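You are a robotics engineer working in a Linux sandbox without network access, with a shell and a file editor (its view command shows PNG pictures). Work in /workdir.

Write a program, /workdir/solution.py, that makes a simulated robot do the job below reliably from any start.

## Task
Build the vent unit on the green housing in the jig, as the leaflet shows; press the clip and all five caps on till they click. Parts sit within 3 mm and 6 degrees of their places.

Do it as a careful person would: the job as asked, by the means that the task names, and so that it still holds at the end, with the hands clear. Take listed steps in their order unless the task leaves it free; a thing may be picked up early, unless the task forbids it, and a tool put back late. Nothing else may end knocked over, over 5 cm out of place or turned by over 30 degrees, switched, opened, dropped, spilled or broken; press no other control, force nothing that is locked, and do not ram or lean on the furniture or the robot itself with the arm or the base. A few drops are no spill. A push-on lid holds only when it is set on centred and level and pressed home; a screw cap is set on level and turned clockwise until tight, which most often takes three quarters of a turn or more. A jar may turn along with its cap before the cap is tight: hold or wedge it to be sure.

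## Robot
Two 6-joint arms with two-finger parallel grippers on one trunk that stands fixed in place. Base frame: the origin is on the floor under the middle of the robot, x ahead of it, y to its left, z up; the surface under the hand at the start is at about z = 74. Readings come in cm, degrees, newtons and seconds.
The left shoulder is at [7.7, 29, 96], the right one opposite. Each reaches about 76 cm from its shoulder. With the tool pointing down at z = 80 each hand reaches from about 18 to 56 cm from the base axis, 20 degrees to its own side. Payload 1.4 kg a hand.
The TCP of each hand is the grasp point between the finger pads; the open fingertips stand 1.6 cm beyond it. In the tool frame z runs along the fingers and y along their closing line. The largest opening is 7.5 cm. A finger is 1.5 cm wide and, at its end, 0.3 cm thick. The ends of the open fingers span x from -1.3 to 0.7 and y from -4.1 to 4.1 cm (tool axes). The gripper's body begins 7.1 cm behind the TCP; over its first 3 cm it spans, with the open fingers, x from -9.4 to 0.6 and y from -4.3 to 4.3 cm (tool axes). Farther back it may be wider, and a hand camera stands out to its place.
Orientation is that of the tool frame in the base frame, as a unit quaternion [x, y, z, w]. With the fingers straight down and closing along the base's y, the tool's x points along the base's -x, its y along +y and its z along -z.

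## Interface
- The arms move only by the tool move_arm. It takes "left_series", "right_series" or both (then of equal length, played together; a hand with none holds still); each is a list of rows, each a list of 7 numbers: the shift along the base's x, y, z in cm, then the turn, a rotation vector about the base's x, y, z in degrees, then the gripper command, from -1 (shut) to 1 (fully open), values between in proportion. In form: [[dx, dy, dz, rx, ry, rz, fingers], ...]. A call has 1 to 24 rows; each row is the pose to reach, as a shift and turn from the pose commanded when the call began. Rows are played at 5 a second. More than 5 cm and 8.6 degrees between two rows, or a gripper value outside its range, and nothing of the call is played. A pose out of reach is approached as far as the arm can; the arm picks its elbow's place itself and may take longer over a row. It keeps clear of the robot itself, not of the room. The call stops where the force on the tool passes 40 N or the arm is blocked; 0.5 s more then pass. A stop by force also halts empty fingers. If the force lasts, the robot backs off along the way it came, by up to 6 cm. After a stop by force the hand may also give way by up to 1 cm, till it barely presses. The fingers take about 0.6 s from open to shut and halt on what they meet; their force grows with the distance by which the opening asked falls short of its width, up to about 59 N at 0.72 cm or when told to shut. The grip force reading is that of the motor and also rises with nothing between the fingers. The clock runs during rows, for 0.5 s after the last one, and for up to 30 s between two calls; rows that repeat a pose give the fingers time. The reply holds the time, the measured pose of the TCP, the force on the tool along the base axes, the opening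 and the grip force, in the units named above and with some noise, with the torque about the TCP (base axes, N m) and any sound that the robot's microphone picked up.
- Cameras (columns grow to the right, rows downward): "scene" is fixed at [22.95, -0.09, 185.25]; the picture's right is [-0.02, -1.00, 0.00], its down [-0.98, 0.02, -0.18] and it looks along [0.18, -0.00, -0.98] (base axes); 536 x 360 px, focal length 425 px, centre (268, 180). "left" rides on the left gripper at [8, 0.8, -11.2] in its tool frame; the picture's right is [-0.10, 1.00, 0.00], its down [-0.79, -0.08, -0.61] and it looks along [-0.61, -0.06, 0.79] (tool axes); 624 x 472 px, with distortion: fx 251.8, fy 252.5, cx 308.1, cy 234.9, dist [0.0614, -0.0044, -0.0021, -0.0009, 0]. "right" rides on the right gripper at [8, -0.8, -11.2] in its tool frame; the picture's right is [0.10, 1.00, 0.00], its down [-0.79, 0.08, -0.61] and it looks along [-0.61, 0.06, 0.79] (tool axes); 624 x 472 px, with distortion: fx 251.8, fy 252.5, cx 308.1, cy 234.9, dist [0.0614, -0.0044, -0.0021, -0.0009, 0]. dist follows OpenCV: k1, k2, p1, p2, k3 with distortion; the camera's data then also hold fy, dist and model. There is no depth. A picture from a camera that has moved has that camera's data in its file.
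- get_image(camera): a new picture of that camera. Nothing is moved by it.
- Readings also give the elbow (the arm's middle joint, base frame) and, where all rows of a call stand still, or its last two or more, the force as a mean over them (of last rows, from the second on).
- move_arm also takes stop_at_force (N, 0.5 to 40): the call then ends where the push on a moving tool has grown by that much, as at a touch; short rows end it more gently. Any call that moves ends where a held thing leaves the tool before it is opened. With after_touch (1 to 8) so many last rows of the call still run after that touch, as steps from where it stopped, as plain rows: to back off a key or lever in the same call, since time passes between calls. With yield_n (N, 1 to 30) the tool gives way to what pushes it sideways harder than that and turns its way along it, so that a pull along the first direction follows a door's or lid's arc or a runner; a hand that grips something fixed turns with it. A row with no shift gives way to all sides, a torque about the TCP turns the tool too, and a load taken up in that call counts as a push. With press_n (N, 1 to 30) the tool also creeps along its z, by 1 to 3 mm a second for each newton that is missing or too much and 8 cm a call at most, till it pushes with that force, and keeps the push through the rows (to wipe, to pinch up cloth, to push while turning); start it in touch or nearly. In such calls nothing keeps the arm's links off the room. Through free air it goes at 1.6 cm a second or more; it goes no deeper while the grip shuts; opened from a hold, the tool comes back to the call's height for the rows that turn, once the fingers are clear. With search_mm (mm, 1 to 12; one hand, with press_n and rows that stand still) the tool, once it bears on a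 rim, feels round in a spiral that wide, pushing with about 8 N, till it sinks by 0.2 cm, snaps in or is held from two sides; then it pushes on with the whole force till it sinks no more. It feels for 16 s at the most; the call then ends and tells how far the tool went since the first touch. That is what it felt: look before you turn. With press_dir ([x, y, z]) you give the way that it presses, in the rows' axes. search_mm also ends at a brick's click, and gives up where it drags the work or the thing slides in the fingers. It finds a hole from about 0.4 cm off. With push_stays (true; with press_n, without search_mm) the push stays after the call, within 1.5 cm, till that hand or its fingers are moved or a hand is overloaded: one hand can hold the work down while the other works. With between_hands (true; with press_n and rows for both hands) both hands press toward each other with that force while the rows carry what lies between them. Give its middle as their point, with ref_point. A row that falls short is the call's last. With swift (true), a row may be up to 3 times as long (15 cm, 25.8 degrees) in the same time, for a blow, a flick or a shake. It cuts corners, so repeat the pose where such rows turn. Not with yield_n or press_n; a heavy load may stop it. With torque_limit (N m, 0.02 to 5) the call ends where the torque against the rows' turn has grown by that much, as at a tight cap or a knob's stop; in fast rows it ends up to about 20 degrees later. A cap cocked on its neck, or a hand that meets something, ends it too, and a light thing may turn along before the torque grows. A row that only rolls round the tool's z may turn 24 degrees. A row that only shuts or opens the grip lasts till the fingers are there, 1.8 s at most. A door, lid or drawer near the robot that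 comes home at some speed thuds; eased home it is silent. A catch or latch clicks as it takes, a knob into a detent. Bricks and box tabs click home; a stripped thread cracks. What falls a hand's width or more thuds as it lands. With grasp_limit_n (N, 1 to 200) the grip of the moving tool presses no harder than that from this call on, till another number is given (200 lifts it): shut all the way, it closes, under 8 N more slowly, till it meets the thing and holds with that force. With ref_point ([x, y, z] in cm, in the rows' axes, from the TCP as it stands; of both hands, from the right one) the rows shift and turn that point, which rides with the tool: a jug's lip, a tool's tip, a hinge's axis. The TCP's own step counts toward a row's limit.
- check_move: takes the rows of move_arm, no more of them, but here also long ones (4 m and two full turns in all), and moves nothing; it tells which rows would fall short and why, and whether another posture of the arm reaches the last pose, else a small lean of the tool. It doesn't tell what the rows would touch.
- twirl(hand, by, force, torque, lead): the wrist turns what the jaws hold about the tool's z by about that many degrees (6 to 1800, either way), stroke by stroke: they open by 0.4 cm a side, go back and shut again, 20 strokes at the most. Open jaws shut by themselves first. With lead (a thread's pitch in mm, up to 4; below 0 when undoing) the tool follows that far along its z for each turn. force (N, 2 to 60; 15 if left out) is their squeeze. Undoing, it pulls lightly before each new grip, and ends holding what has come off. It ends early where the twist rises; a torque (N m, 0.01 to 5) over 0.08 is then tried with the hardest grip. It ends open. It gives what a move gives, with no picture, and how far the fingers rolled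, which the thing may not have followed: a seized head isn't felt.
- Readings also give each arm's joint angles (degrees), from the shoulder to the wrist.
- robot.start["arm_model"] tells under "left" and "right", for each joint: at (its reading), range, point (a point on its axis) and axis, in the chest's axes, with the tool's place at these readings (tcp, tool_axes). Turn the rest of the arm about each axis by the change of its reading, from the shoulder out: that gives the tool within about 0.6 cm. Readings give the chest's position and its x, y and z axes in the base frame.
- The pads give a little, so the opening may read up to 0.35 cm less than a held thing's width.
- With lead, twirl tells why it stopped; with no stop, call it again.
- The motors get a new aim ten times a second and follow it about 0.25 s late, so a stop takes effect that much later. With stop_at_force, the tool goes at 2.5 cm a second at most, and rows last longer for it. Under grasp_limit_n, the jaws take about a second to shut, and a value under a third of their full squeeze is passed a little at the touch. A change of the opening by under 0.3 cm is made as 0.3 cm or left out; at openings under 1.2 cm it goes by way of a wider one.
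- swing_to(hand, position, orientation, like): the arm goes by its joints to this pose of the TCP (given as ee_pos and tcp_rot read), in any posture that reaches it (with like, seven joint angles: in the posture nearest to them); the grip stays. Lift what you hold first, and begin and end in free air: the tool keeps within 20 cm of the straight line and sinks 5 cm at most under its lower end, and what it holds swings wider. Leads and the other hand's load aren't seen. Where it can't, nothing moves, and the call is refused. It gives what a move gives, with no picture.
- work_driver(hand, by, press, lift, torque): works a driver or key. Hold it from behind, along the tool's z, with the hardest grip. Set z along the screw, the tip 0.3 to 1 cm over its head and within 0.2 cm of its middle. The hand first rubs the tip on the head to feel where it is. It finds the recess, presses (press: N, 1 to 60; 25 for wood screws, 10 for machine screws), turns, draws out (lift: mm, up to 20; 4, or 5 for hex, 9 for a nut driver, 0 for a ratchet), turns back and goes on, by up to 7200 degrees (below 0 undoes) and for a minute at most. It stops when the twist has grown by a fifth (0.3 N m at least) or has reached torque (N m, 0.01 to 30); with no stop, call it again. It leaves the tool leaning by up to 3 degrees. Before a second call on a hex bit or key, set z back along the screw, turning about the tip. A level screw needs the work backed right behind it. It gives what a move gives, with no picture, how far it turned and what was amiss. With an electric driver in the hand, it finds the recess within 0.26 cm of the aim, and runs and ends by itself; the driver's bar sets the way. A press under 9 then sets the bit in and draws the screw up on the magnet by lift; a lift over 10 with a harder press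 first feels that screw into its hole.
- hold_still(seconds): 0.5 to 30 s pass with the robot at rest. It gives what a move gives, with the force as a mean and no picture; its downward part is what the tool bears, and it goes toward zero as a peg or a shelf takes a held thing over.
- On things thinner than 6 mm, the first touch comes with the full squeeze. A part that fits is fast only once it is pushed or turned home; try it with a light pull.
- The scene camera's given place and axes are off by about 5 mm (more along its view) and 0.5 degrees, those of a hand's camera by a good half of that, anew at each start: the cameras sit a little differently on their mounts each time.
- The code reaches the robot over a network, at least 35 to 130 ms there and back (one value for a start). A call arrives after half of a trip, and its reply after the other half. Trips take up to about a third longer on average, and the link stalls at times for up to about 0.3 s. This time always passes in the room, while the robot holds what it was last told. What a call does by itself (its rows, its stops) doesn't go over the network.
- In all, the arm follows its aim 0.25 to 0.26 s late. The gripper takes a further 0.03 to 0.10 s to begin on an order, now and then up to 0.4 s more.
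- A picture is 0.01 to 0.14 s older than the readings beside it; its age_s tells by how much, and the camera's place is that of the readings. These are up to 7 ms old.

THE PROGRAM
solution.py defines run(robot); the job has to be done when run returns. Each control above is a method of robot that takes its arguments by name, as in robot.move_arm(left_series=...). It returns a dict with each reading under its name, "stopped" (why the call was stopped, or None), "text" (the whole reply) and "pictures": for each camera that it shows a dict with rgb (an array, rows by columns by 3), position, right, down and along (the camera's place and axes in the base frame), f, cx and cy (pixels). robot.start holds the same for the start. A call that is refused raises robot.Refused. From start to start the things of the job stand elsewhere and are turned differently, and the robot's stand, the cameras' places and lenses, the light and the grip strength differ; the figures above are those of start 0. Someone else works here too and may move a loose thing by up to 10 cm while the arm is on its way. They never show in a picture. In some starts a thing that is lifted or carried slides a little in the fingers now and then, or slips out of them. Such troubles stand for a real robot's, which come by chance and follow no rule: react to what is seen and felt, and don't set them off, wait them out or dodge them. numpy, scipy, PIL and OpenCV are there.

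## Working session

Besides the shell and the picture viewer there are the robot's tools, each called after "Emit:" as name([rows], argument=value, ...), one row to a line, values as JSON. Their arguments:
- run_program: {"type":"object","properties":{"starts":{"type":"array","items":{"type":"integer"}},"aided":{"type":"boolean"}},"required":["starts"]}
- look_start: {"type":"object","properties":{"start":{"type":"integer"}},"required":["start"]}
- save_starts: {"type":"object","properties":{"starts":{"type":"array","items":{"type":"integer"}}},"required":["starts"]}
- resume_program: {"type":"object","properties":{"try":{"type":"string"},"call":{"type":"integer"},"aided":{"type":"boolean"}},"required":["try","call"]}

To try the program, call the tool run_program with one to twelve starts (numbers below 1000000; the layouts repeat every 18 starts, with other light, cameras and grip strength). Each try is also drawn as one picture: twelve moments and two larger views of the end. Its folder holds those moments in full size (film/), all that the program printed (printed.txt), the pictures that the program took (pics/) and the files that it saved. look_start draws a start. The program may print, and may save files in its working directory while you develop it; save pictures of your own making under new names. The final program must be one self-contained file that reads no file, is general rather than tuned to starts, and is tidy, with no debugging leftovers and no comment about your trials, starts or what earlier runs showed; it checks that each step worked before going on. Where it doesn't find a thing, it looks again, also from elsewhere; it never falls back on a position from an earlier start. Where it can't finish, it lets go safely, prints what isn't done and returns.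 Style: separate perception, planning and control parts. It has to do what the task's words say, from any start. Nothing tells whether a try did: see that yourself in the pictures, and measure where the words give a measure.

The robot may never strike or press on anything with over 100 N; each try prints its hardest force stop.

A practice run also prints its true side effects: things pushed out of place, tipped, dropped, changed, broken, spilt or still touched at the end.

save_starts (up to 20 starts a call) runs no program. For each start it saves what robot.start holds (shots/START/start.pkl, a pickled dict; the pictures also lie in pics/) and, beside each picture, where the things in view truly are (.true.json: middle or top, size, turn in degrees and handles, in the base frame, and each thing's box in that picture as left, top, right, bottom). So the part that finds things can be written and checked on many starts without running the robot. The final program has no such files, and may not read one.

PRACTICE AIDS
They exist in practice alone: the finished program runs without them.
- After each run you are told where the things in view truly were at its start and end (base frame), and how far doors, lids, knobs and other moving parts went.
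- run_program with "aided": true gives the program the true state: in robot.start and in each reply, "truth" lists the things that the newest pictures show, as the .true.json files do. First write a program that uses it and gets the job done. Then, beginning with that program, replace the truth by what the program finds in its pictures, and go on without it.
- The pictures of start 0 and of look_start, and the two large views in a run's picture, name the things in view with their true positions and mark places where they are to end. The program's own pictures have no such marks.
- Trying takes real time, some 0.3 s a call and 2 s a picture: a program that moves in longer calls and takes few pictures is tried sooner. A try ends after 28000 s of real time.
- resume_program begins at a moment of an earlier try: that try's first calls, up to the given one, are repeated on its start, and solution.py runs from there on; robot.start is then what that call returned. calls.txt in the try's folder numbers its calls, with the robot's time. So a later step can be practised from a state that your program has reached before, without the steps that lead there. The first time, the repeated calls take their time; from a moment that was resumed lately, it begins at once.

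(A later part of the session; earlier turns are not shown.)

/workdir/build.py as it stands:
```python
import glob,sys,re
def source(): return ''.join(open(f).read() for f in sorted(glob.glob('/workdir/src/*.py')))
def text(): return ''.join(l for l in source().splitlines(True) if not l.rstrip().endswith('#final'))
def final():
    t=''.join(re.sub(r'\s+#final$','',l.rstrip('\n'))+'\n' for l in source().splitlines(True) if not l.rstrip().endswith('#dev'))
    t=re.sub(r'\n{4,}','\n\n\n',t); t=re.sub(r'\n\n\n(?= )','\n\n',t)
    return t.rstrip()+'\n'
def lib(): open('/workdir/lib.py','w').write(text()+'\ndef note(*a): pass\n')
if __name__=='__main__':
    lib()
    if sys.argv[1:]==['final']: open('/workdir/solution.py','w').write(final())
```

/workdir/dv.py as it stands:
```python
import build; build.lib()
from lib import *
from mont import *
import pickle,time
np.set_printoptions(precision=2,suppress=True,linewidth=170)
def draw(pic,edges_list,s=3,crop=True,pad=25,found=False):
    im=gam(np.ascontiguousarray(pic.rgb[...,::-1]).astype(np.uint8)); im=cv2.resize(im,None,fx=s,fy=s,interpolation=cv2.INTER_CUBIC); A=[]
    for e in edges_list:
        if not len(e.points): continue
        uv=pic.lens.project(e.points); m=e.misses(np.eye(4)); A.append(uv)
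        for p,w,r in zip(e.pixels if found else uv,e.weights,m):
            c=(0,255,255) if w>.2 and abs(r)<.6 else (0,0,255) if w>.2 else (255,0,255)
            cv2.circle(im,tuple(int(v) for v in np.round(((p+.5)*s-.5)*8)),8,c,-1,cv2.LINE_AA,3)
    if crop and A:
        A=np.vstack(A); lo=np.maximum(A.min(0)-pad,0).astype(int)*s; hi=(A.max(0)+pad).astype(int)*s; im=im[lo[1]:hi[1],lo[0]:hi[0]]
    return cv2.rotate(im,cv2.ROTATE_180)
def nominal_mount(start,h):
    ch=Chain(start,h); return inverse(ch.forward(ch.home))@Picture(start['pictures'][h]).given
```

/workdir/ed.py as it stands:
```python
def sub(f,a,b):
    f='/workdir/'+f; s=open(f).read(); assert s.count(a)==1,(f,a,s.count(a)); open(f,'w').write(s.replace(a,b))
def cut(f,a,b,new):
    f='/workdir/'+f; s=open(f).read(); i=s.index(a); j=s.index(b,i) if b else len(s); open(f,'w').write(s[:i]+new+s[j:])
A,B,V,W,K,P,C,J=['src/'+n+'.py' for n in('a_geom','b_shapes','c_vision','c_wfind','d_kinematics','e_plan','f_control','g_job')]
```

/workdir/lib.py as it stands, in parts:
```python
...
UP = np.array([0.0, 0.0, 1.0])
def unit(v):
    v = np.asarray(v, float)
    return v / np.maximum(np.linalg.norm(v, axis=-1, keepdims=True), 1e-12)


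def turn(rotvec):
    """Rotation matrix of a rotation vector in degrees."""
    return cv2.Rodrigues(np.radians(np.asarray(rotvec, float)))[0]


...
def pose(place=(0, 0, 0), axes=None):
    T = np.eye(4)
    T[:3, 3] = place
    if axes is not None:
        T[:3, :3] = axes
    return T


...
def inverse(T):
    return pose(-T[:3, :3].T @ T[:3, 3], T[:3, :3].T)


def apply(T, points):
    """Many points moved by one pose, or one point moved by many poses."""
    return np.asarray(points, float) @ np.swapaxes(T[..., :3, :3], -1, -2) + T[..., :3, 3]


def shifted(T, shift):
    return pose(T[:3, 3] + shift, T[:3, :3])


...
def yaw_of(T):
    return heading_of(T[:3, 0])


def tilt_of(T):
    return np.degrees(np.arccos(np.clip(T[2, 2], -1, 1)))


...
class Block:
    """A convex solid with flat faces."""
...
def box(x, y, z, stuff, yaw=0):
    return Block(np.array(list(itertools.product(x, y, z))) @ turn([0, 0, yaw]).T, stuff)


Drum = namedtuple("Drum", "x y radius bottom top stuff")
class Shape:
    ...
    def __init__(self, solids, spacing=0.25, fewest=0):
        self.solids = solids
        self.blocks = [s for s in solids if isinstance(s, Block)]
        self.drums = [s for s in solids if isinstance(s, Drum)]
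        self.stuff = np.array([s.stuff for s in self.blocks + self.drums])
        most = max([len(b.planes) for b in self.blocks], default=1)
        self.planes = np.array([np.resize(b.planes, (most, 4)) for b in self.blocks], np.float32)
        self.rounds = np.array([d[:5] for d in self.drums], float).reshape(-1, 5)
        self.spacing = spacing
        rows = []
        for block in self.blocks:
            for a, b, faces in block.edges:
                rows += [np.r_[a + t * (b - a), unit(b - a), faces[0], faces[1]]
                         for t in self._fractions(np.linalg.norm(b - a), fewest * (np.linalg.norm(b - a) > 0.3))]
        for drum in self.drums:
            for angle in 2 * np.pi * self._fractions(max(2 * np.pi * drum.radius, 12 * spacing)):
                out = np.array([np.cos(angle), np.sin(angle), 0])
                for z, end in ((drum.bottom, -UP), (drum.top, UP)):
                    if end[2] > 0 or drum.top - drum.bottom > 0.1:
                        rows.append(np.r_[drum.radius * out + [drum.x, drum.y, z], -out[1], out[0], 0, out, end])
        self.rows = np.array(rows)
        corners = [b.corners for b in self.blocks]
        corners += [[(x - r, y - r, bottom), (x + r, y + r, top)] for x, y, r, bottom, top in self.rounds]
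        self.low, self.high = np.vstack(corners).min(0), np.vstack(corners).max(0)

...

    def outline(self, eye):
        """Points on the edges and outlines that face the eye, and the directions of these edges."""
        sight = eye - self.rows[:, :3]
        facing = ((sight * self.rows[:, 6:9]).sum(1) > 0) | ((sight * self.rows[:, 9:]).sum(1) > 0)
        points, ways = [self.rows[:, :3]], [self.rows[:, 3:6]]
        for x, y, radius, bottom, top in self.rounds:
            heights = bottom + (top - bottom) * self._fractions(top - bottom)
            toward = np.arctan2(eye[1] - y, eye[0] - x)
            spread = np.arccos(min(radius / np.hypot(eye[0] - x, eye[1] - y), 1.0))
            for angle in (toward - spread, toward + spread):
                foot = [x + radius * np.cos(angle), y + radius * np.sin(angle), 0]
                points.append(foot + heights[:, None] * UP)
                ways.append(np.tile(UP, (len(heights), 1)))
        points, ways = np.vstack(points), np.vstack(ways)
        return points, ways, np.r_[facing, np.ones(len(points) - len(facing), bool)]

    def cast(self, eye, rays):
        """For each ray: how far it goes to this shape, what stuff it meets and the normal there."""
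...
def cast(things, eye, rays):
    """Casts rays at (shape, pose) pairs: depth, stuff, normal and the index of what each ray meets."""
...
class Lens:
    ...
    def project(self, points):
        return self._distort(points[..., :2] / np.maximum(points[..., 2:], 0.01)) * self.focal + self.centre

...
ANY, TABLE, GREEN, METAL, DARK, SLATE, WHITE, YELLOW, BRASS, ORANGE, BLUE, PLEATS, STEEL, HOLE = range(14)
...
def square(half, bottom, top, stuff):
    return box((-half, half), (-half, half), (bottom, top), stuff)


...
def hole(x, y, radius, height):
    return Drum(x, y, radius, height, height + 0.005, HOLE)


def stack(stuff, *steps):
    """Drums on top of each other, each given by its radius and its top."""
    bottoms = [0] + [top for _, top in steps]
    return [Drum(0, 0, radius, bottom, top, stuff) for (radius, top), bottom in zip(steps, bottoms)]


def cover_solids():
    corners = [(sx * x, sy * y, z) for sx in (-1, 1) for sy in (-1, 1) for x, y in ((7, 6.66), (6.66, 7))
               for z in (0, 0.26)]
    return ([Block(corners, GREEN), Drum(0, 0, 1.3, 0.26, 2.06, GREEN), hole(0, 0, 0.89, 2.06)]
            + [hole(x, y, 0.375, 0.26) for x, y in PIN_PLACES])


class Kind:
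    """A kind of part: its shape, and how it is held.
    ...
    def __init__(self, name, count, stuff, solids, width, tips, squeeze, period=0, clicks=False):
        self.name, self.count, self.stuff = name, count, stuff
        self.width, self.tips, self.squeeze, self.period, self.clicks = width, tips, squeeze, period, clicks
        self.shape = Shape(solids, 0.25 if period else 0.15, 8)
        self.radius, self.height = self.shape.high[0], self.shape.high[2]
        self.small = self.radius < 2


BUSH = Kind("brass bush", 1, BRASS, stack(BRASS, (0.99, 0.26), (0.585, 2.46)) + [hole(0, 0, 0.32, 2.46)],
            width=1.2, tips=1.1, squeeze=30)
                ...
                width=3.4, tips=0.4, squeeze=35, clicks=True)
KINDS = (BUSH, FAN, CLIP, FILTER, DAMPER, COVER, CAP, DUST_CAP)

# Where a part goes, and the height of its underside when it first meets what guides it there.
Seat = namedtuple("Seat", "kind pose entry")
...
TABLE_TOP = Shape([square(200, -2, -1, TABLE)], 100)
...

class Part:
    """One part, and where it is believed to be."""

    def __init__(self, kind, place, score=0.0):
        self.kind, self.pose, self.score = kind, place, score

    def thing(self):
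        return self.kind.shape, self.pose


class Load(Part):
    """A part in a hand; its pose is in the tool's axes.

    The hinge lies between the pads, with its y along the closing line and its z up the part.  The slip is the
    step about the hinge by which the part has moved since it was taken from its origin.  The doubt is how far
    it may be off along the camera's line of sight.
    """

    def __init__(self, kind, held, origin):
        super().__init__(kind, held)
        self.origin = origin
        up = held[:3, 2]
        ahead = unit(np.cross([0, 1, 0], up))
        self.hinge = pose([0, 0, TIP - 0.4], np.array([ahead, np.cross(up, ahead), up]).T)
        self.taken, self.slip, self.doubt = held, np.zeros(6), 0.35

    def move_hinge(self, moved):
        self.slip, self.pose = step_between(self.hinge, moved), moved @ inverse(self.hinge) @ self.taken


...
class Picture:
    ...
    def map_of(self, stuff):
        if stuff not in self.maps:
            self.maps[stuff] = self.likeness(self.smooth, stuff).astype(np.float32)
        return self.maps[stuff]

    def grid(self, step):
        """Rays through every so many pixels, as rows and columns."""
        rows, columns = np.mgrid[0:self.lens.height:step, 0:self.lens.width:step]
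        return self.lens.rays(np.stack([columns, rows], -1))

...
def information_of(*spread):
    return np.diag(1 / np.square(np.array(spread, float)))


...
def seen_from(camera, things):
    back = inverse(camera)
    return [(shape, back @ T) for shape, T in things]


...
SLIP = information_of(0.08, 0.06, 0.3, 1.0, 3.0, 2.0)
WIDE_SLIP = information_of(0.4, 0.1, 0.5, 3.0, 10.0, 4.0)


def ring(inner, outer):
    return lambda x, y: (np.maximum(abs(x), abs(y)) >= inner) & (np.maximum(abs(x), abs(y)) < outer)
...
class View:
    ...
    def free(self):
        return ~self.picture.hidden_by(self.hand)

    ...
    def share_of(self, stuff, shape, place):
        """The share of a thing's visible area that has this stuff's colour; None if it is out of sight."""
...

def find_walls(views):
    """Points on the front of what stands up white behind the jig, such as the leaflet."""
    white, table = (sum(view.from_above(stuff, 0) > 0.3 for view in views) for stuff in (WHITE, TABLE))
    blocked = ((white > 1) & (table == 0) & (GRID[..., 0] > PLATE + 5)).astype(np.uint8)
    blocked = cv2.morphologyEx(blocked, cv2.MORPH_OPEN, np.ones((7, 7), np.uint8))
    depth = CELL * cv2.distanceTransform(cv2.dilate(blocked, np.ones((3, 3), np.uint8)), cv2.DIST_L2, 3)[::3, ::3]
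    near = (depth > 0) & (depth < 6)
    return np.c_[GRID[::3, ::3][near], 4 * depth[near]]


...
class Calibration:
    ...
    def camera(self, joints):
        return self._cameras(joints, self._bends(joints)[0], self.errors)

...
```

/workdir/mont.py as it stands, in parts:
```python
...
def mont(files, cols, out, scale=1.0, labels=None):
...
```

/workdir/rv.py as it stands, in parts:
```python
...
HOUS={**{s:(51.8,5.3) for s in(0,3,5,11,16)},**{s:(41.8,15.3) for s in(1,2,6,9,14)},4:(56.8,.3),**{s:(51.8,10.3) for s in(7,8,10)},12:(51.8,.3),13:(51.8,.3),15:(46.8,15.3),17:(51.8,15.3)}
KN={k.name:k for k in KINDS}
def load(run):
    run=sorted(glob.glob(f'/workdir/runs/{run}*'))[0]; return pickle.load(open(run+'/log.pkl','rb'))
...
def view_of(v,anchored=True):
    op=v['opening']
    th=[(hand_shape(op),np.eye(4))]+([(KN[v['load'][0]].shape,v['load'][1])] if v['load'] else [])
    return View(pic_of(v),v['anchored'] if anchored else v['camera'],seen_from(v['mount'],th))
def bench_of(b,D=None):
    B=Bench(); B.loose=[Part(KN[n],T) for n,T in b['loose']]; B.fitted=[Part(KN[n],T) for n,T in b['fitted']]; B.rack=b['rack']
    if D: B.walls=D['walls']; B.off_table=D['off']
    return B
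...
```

View /workdir/v/m.png

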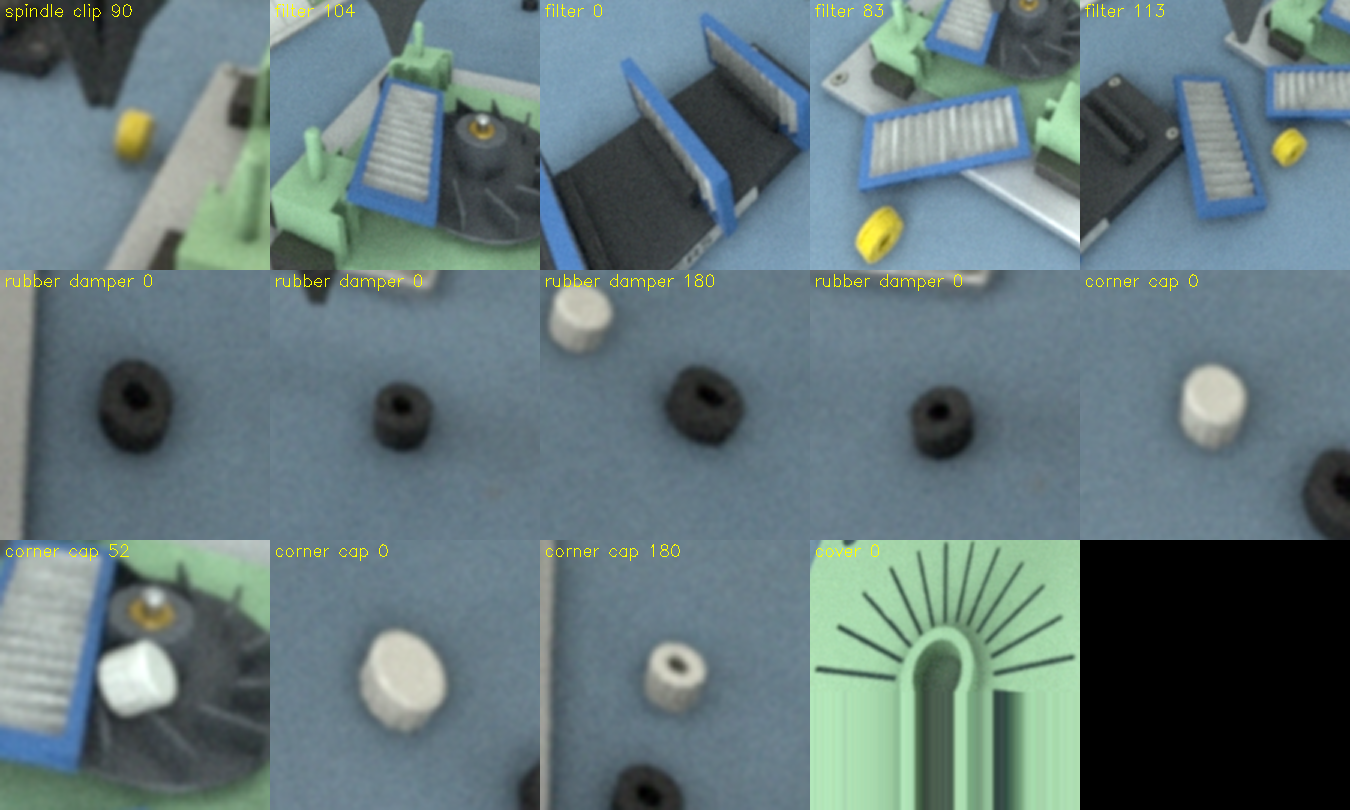

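```bash
cd /workdir && cat > e5.py <<'EOF'
from ed import *
# shapes
sub(A,"""    def outline(self, eye):""",'''    def lowest(self, T):
        """The height of this shape's lowest point when it has a pose."""
        return apply(T, self.rows[:, :3])[:, 2].min()

    def outline(self, eye):''')
sub(A,"""                    if end[2] > 0 or drum.top - drum.bottom > 0.1:""","""                    if drum.top - drum.bottom > 0.1 or (end[2] > 0) == (drum.top > 0):""")
sub(B,'''def stack(stuff, *steps):''','''def bore(radius):
    """A hole in a part's underside."""
    return hole(0, 0, radius, -0.005)


def filter_solids():
    return [box((-4.2, 4.2), (-0.25, 0.25), (0, 3.5), BLUE), box((-3.7, 3.7), (-0.255, 0.255), (0.6, 3.09), PLEATS)]


def stack(stuff, *steps):''')
cut(B,'BUSH = Kind(','KINDS = (','''BUSH = Kind("brass bush", 1, BRASS, stack(BRASS, (0.99, 0.26), (0.585, 2.46)) + [hole(0, 0, 0.32, 2.46), bore(0.32)],
            width=1.2, tips=1.1, squeeze=30)
FAN = Kind("fan wheel", 1, SLATE,
           stack(SLATE, (4.2, 0.19), (1.19, 2.18)) + [hole(0, 0, 0.64, 2.18), Drum(0, 0, 3.9, 0.3, 1.0, ANY)],
           width=2.4, tips=0.9, squeeze=30)
CLIP = Kind("spindle clip", 1, YELLOW, stack(YELLOW, (0.9, 0.8), (0.78, 0.93)) + [bore(0.31)],
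            width=1.8, tips=0.25, squeeze=35, clicks=True)
FILTER = Kind("filter", 4, BLUE, filter_solids(), width=0.5, tips=2.0, squeeze=50, period=180)
DAMPER = Kind("rubber damper", 4, DARK, stack(DARK, (0.875, 1.17)) + [hole(0, 0, 0.38, 1.17), bore(0.38)],
              width=1.8, tips=0.3, squeeze=25)
COVER = Kind("cover", 1, GREEN, cover_solids(), width=2.6, tips=0.7, squeeze=40, period=90)
CAP = Kind("corner cap", 4, WHITE, stack(WHITE, (0.79, 1.21), (0.67, 1.35)) + [bore(0.31)],
           width=1.6, tips=0.5, squeeze=35, clicks=True)
DUST_CAP = Kind("dust cap", 1, ORANGE, stack(ORANGE, (1.67, 1.31), (1.55, 1.45)) + [bore(1.31)],
                width=3.4, tips=0.4, squeeze=35, clicks=True)
''')
sub(B,'''# Where a part goes, and''','''# A filter that lies on its face is held in another way.  LAID is the filter's pose in the axes of this kind.
LAID = pose([0, -1.75, 0.25], turn([-90, 0, 0]))
FLAT_FILTER = Kind("filter", 0, BLUE, [Block(apply(LAID, block.corners), block.stuff) for block in filter_solids()],
                   width=3.5, tips=0.3, squeeze=25, period=360)

# Where a part goes, and''')
sub(B,'''        self.small = self.radius < 2
''','''        self.middle, self.small = self.height / 2 * UP, self.radius < 2
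''')
cut(B,'class Part:','class Load','''class Part:
    """One part, and where it is believed to be.  It is fallen unless it stands on the table, or in its place."""

    def __init__(self, kind, place, score=0.0, fallen=False):
        self.kind, self.pose, self.score, self.fallen = kind, place, score, fallen

    def thing(self):
        return self.kind.shape, self.pose

    def middle(self):
        return apply(self.pose, self.kind.middle)


''')
sub(W,'''def find_walls(views):''','''def strange_spots(view, kind, bench):
    """Points, on the table or on known things, in front of which a view shows an unexplained patch of a kind's colour."""
    picture, rays = view.picture, view.picture.grid(2)
    things = seen_from(view.camera, bench.things() + [(TABLE_TOP, pose(UP))])
    depth, stuff = (a.reshape(rays.shape[:2]) for a in cast(things, np.zeros(3), rays.reshape(-1, 3))[:2])
    stuff[stuff == ANY] = SLATE
    known = np.max([picture.map_of(s)[::2, ::2] * cv2.dilate((stuff == s).astype(np.uint8), np.ones((5, 5), np.uint8))
                    for s in np.unique(stuff)], 0)
    mask = ((picture.map_of(kind.stuff)[::2, ::2] - known > 0.4) & view.free[::2, ::2] & (depth < 60)).astype(np.uint8)
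    count, labels = cv2.connectedComponents(cv2.dilate(mask, np.ones((3, 3), np.uint8)))
    spots = []
    for patch in ((labels == label) & (mask > 0) for label in range(1, count)):
        area = np.square(2 * depth[patch] * rays[patch][:, 2] / picture.lens.focal[0]) @ rays[patch][:, 2]
        if 0.5 < area < 12 * kind.radius ** 2 and patch.sum() > 6:
            spots.append(apply(view.camera, unit(rays[patch].mean(0)) * np.median(depth[patch])))
    return spots


def attitudes_of(kind):
    """Turns of a part, of which one is near to any way in which it may have come to rest."""
    if kind is FILTER:
        return [turn([0, 0, yaw]) @ turn([tilt, 0, 0]) for tilt in (0, 50, 90) for yaw in range(0, 360, 18)
                if tilt or yaw < 180]
    if not kind.small:
        return [turn([0, 0, yaw]) for yaw in range(0, kind.period + 1, 10)]
    return [turn([0, 0, yaw]) @ turn([0, tilt, 0]) for tilt, count in ((0, 1), (45, 6), (90, 10), (135, 6), (180, 1))
            for yaw in np.arange(count) * 360 / count]


def trace(views, kind, place, bench):
    """Fits a part to several views in turn.  Its score is the number of edges borne out, less those that are not."""
    information, score = TUMBLED, 0
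    for view in views:
        fit = view.fit(kind.shape, place, information, bench.things(), 8 if kind.small else 16)
        if fit.score < 0.4 or (view.share_of(kind.stuff, kind.shape, fit.pose) or 0) < 0.3:
            return Part(kind, place, 0)
        place, score = fit.pose, score + len(fit.edges.points) * (2 * fit.score - 1)
        information = np.linalg.inv(np.linalg.inv(fit.information) + np.linalg.inv(BETWEEN_VIEWS))
    return Part(kind, place, score)


def find_fallen(views, kind, spot, bench):
    """A part in any attitude, that the first of these views shows in front of a spot; None if there is none."""
    sight, parts = unit(spot - views[0].camera[:3, 3]), []
    for axes in attitudes_of(kind):
        place = pose([0, 0, 0], axes) @ pose(-kind.middle)
        parts.append(trace(views, kind, shifted(place, spot + sight * kind.shape.lowest(place) / -sight[2]), bench))
    best = max(parts, key=attrgetter("score"))
    return best if best.score > 6 * len(views) else None


def find_walls(views):''')
sub(W,'''WIDE_SLIP = information_of(0.4, 0.1, 0.5, 3.0, 10.0, 4.0)
''','''WIDE_SLIP = information_of(0.4, 0.1, 0.5, 3.0, 10.0, 4.0)
TUMBLED = information_of(0.7, 0.7, 0.7, 20, 20, 20)
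BETWEEN_VIEWS = information_of(0.15, 0.15, 0.15, 3, 3, 3)
''')
EOF
python3 e5.py && python3 build.py && cat > t53.py <<'EOF'
from rv import *
import time
D=load(sys.argv[1]); H=np.array([*HOUS[int(glob.glob(f'runs/{sys.argv[1]}*')[0].split('start')[1])%18],74])
TN={'filter':'pleated filter','cover':'slotted vent cover'}
for d in D['drops']:
    if len(sys.argv)>2 and d['kind'] not in sys.argv[2:]: continue
    vs=[D['views'][n-1] for n in d['views']]; B=bench_of(vs[0]['bench'],D); V=[view_of(v) for v in vs]; kind=KN[d['kind']]
    ts=[t for v in vs for t in v['truth'] if t['name']==TN.get(d['kind'],d['kind'])]
    t0=time.time(); spots=strange_spots(V[0],kind,B); print(d['kind'],d['point'].round(1),len(spots),'spots %.1fs'%(time.time()-t0))
    for s in sorted(spots,key=lambda s:np.linalg.norm((s-d['point'])[:2]))[:4]:
        for vv in (V[:1],V):
            t0=time.time(); p=find_fallen(vv,kind,s,B)
            if p is None: print('   ',s.round(1),len(vv),'none %.1fs'%(time.time()-t0)); break
            t=min(ts,key=lambda t:np.linalg.norm(np.array(t['centre'])-H-p.middle())) if ts else dict(centre=H,tilt=-1,yaw=0)
            print('   ',s.round(1),len(vv),'score %.0f'%p.score,'err',(p.middle()-np.array(t['centre'])+H).round(2),'tilt %.0f (%d) yaw %.0f (%d) %.1fs'%(tilt_of(p.pose),t['tilt'],yaw_of(p.pose),t['yaw'],time.time()-t0))
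EOF
python3 t53.py 035
```

```text
spindle clip [-4.6  8.9  7.9] 1 spots 0.5s
    [ 2.5 11.8 -0. ] 1 score 49 err [ 0.01  0.07 -0.03] tilt 88 (90) yaw -4 (-180) 0.7s
    [ 2.5 11.8 -0. ] 3 score 131 err [-0.03  0.02 -0.05] tilt 89 (90) yaw -3 (-180) 2.0s
filter [5.7 0.2 6. ] 5 spots 0.5s
    [3.2 2.6 2.1] 1 score 116 err [ 0.13  0.01 -0.06] tilt 106 (104) yaw -73 (-73) 3.2s
    [3.2 2.6 2.1] 3 score 433 err [0.04 0.04 0.03] tilt 104 (104) yaw -73 (-73) 4.6s
    [ 5.6 19.3  1. ] 1 none 2.0s
    [ 7.2 19.6  3.5] 1 none 2.4s
    [18.5 21.6 -0.2] 1 none 2.3s
filter [ 8.3 17.4  7.5] 3 spots 0.4s
    [ 8.3 19.1  1.1] 1 score 23 err [-0.61 -0.23  0.43] tilt 17 (0) yaw 179 (0) 2.6s
    [ 8.3 19.1  1.1] 3 score 37 err [-0.36 -0.1   0.43] tilt 14 (0) yaw 179 (0) 2.8s
    [ 9.5 24.5  1.3] 1 score 113 err [-0.41  0.52  0.56] tilt 14 (0) yaw 0 (0) 2.5s
    [ 9.5 24.5  1.3] 3 score 225 err [-0.08  0.11  0.03] tilt 1 (0) yaw -0 (0) 3.5s
    [3.1 2.4 2.2] 1 score 113 err [-0.08  0.2   0.24] tilt 104 (104) yaw -73 (-73) 3.2s
    [3.1 2.4 2.2] 3 score 252 err [-0.    0.06  0.02] tilt 76 (104) yaw 106 (-73) 4.5s
filter [0.1 6.3 6. ] 5 spots 0.4s
    [0.4 8.6 0.5] 1 score 156 err [ 0.12 -0.03 -0.28] tilt 102 (83) yaw -142 (37) 2.8s
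    [0.4 8.6 0.5] 3 score 369 err [-0.05  0.02  0.  ] tilt 98 (83) yaw -143 (37) 4.7s
    [2.9 2.7 2. ] 1 score 170 err [ 0.16 -0.06 -0.15] tilt 106 (104) yaw -73 (-73) 3.0s
    [2.9 2.7 2. ] 3 score 354 err [-0.01  0.09  0.08] tilt 103 (104) yaw -73 (-73) 3.6s
    [ 9.6 25.3  1.6] 1 score 54 err [-0.15  0.98  0.52] tilt 31 (0) yaw -0 (0) 2.6s
    [ 9.6 25.3  1.6] 3 none 2.9s
    [ 5.8 28.7  3.2] 1 none 2.3s
filter [ 4.3 15.2  8. ] 4 spots 0.3s
    [ 2.9 17.1  0.3] 1 none 2.6s
    [0.3 8.4 0.3] 1 score 150 err [ 0.06 -0.06 -0.17] tilt 99 (83) yaw -142 (37) 2.7s
    [0.3 8.4 0.3] 3 score 469 err [-0.05  0.06 -0.01] tilt 98 (83) yaw -143 (37) 4.6s
    [ 9.3 24.6  1.5] 1 score 71 err [-0.75  0.53  0.84] tilt 21 (0) yaw 1 (0) 2.5s
    [ 9.3 24.6  1.5] 3 score 180 err [-0.15  0.13  0.15] tilt 0 (0) yaw -0 (0) 3.4s
    [2.9 2.3 2.2] 1 score 161 err [-0.25  0.34  0.45] tilt 104 (104) yaw -73 (-73) 3.2s
    [2.9 2.3 2.2] 3 score 391 err [-0.02  0.16  0.23] tilt 104 (104) yaw -73 (-73) 5.0s
rubber damper [  0.2 -10.    9. ] 1 spots 0.4s
    [ -2.7 -12.1  -0. ] 1 score 69 err [-0.14 -0.03  0.13] tilt 0 (0) yaw -0 (-69) 0.5s
    [ -2.7 -12.1  -0. ] 3 score 222 err [-0.1   0.04  0.05] tilt 179 (0) yaw 174 (-69) 1.5s
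rubber damper [-17.7  -9.    4.1] 3 spots 0.3s
    [-15.4 -10.   -0. ] 1 score 67 err [-0.3  -0.11  0.09] tilt 4 (0) yaw -8 (-19) 0.5s
    [-15.4 -10.   -0. ] 3 score 231 err [-0.31  0.01 -0.21] tilt 1 (0) yaw -10 (-19) 1.5s
    [-16.  -19.9   0.2] 1 none 0.4s
    [ -2.6 -12.3   0. ] 1 score 69 err [-0.2  -0.13  0.08] tilt 179 (0) yaw 174 (-69) 0.5s
    [ -2.6 -12.3   0. ] 3 score 205 err [-0.22 -0.02 -0.38] tilt 179 (0) yaw 164 (-69) 1.5s
rubber damper [ -5.7 -21.1   9.1] 5 spots 0.3s
    [ -7.  -29.4  -0. ] 1 score 62 err [-0.08  0.03  0.03] tilt 177 (180) yaw -172 (153) 0.5s
    [ -7.  -29.4  -0. ] 3 none 1.0s
    [-14.6 -20.7   0.1] 1 none 0.4s
    [ -2.7 -11.9   0. ] 1 score 74 err [-0.11 -0.01  0.09] tilt 177 (0) yaw 180 (-69) 0.5s
    [ -2.7 -11.9   0. ] 3 none 0.8s
    [-15.3  -9.6  -0. ] 1 score 81 err [-0.01 -0.01  0.02] tilt 2 (0) yaw -6 (-19) 0.5s
    [-15.3  -9.6  -0. ] 3 none 1.2s
rubber damper [-15.5 -16.2   8.4] 5 spots 0.3s
    [-15.6 -20.2   0.1] 1 none 0.4s
    [-15.3 -10.   -0. ] 1 score 73 err [-0.28 -0.3   0.07] tilt 2 (0) yaw 0 (-19) 0.5s
    [-15.3 -10.   -0. ] 3 score 208 err [-0.4   0.01 -0.29] tilt 3 (0) yaw -9 (-19) 1.4s
    [-14.9 -24.9  -0. ] 1 score 67 err [-0.41 -0.41  0.05] tilt 1 (0) yaw -7 (123) 0.5s
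    [-14.9 -24.9  -0. ] 3 score 167 err [-0.58 -0.51 -0.26] tilt 2 (0) yaw -2 (123) 1.3s
    [ -2.6 -12.4   0. ] 1 score 73 err [-0.29 -0.34  0.16] tilt 178 (0) yaw -178 (-69) 0.5s
    [ -2.6 -12.4   0. ] 3 none 1.3s
corner cap [ -2.3 -25.1   8.5] 4 spots 0.3s
    [ -4.3 -26.7  -0. ] 1 score 40 err [-0.14  0.1   0.61] tilt 12 (0) yaw -74 (-20) 0.5s
    [ -4.3 -26.7  -0. ] 3 score 92 err [ 0.14 -0.01 -0.26] tilt 3 (0) yaw -77 (-20) 1.1s
    [ 21.9 -25.1   0. ] 1 score 28 err [25.83  1.26  0.68] tilt 70 (0) yaw -137 (-20) 0.5s
    [ 21.9 -25.1   0. ] 3 none 0.9s
    [4.9 4.3 1.6] 1 none 0.5s
    [ 3.  12.2 -0.1] 1 score 20 err [18.07 12.49 -0.24] tilt 100 (0) yaw -119 (148) 0.6s
    [ 3.  12.2 -0.1] 3 none 0.9s
corner cap [4.2 4.2 8.3] 6 spots 0.3s
    [-0.   1.8  2.5] 1 score 66 err [-0.28  0.19  0.43] tilt 50 (52) yaw 167 (134) 0.6s
    [-0.   1.8  2.5] 3 score 165 err [-0.07  0.01 -0.02] tilt 51 (52) yaw 171 (134) 1.7s
    [-1.   6.2  1.2] 1 none 0.6s
    [ 3.  10.6 -0. ] 1 none 0.5s
    [ 5.2 22.7  1. ] 1 none 0.5s
corner cap [  1.  -22.3   8.3] 5 spots 0.3s
    [ -4.2 -26.8  -0. ] 1 score 33 err [0.11 0.03 0.45] tilt 32 (0) yaw -178 (-20) 0.5s
    [ -4.2 -26.8  -0. ] 3 score 93 err [ 0.13 -0.19 -0.6 ] tilt 2 (0) yaw 2 (-20) 1.0s
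    [  1.5 -33.6  -0. ] 1 score 45 err [-0.16  0.05  0.38] tilt 1 (0) yaw -111 (28) 0.5s
    [  1.5 -33.6  -0. ] 3 none 0.8s
    [-0.2  3.2  2.4] 1 score 24 err [-0.    0.05 -0.01] tilt 87 (52) yaw -41 (134) 0.6s
    [-0.2  3.2  2.4] 3 none 1.1s
    [4.8 4.2 1.3] 1 none 0.5s
corner cap [-2.  -7.3  8.6] 6 spots 0.3s
    [  2.  -13.3  -0. ] 1 score 65 err [ 0.15 -0.01 -0.22] tilt 177 (180) yaw 175 (-83) 0.5s
    [  2.  -13.3  -0. ] 3 score 187 err [-0.01 -0.03 -0.15] tilt 179 (180) yaw 177 (-83) 1.4s
    [1.7 3.3 2.4] 1 none 0.6s
    [ 3.2 11.9  0. ] 1 score 20 err [ 2.99  8.77 -2.44] tilt 106 (52) yaw -79 (134) 0.6s
    [ 3.2 11.9  0. ] 3 none 0.8s
    [-22.6   0.6  -0. ] 1 none 0.4s
dust cap [-0.1 -0.1  8.5] 3 spots 0.3s
    [  2.4 -11.3  -0. ] 1 score 82 err [  1.9  -10.66   0.92] tilt 161 (-1) yaw -173 (0) 0.8s
    [  2.4 -11.3  -0. ] 3 score 238 err [  1.7  -10.36   1.27] tilt 159 (-1) yaw -136 (0) 2.0s
    [33.3 10.3 -0. ] 1 none 0.5s
    [36.2 -6.1 -0. ] 1 none 0.6s
cover [-3.3 22.3  8.7] 4 spots 0.2s
    [-8.2 29.6 -0.3] 1 score 274 err [-0.07  0.12  0.26] tilt 0 (0) yaw 51 (-129) 0.6s
    [-8.2 29.6 -0.3] 3 score 653 err [-0.07  0.14  0.22] tilt 0 (0) yaw 51 (-129) 1.1s
    [25.7  4.9 -0. ] 1 score 49 err [ 32.86 -23.71  -0.02] tilt 26 (0) yaw 28 (-129) 0.5s
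    [25.7  4.9 -0. ] 3 none 0.7s
    [27.9 -2.3  0. ] 1 none 0.5s
    [26.7 -6.8 -0.1] 1 none 0.5s
```

```bash
cd /workdir && cat > t54.py <<'EOF'
from rv import *
D=load('035'); ims=[]
for n,c in ((18,(.8,8.7,1.2)),(19,(.8,8.7,1.2)),(20,(.8,8.7,1.2)),(23,(4.5,15.6,.9)),(24,(4.5,15.6,.9)),(25,(4.5,15.6,.9))):
    v=D['views'][n-1]; V=view_of(v); uv=V.picture.lens.project(apply(inverse(V.camera),c)); r=75
    im=gam(cv2.imdecode(v['png'],1)[...,::-1].copy()); im=cv2.getRectSubPix(im,(2*r,2*r),tuple(float(x) for x in uv))
    ims.append(cv2.rotate(cv2.resize(im,(450,450),interpolation=cv2.INTER_CUBIC),cv2.ROTATE_180))
mont(ims,3,'/workdir/v/m.png',1,list('abcdef'))
EOF
python3 t54.py
```

```text
(no output)
```

View /workdir/v/m.png

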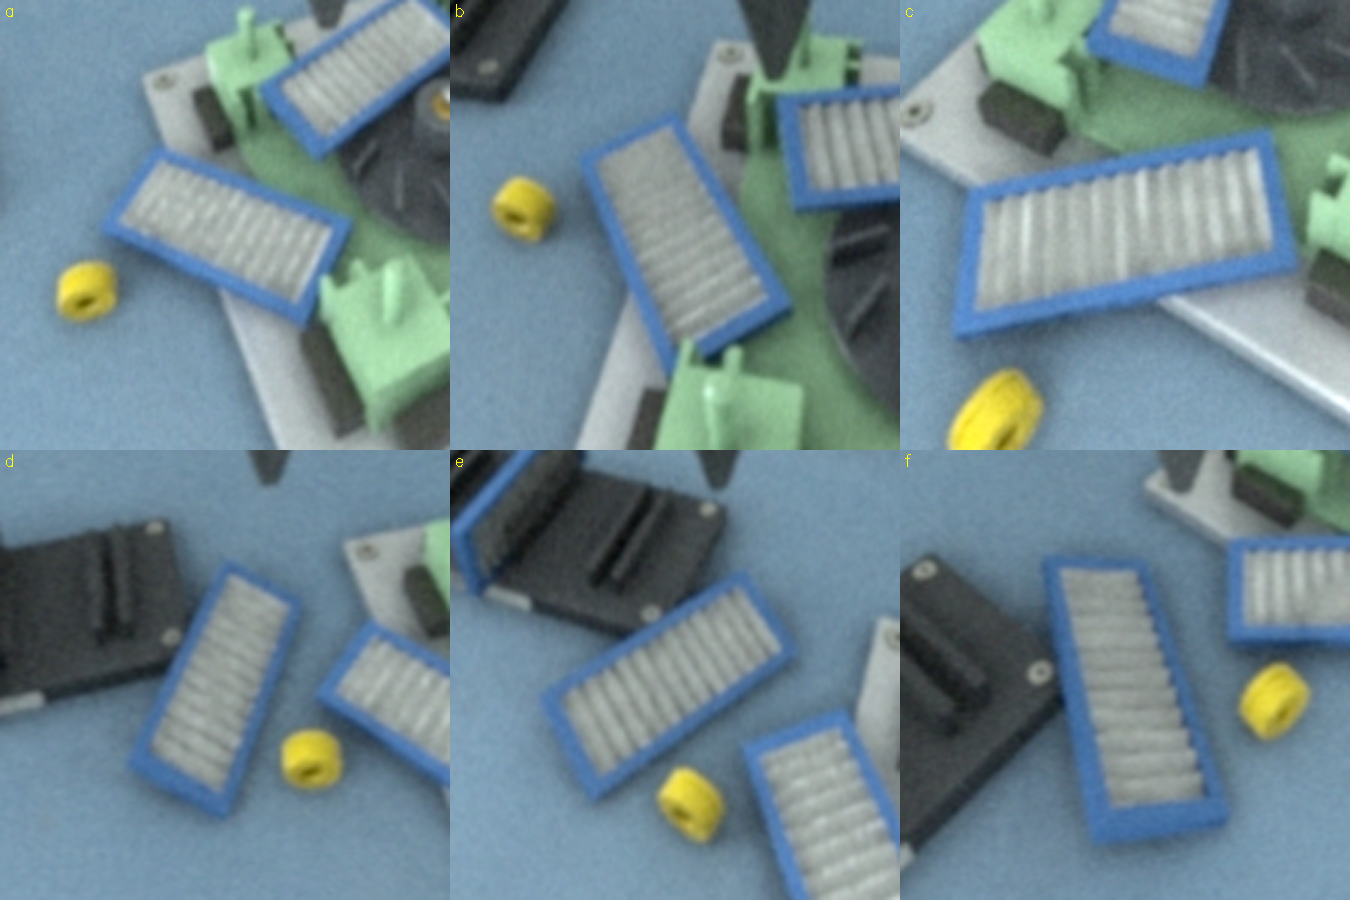

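```bash
cd /workdir && cat > t55.py <<'EOF'
from rv import *
D=load('035'); v=D['views'][22]; V=view_of(v); p=V.picture
uv=p.lens.project(apply(inverse(V.camera),(4.5,15.6,.9))).round().astype(int)
m=p.map_of(BLUE)[uv[1]-45:uv[1]+45:2,uv[0]-40:uv[0]+40:2]; t=p.map_of(TABLE)[uv[1]-45:uv[1]+45:2,uv[0]-40:uv[0]+40:2]
for a,b in zip(m,t): print(''.join('#' if x-y>.4 else '+' if x>.4 else '.' if y>.5 else ' ' for x,y in zip(a,b)))
EOF
python3 t55.py
```

```text
....................#####...............
...................#######+.............
...................######### ...........
....     .........+# .. ######..........
..        ........##.... #######........
.          .......# .   .. ######+......
            ......#.      .. ######.....
            .....+#.        ..######....
            .....#..         .. #### ...
            ....  .            ..###....
.           ....# .             . ##....
.           ....#.              . #.....
.          ....++.              .##.....
..        .....# .             . #......
..... ........+#.              .##......
#.............  .               #.......
###...........#..             . #.......
####..........+.              .#........
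.####........+ .             . #........
 . ##........#..             .# ........
 . ##....... #.             . +.........
 .##........# .             .#+......   
.###........#..            . # .        
.##........  .             . ##         
##.........# .            .             
#..........#.             .#            
#......... +.            ..#..          
.......... ..            .# .           
.......... .            . #.            
.........  .            .# .            
.........#..           ..# .            
........+#.            . #.             
........+ .           ..##              
........#.            . #..             
........#..           .#+..             
........ # .         . #....            
..........# ..      ..# ....            
............+ ..    . #.....            
............. #...  .#......            
...............++...  .......           
................. ###........           
................... .........           
.............................           
..............................          
..............................          
```

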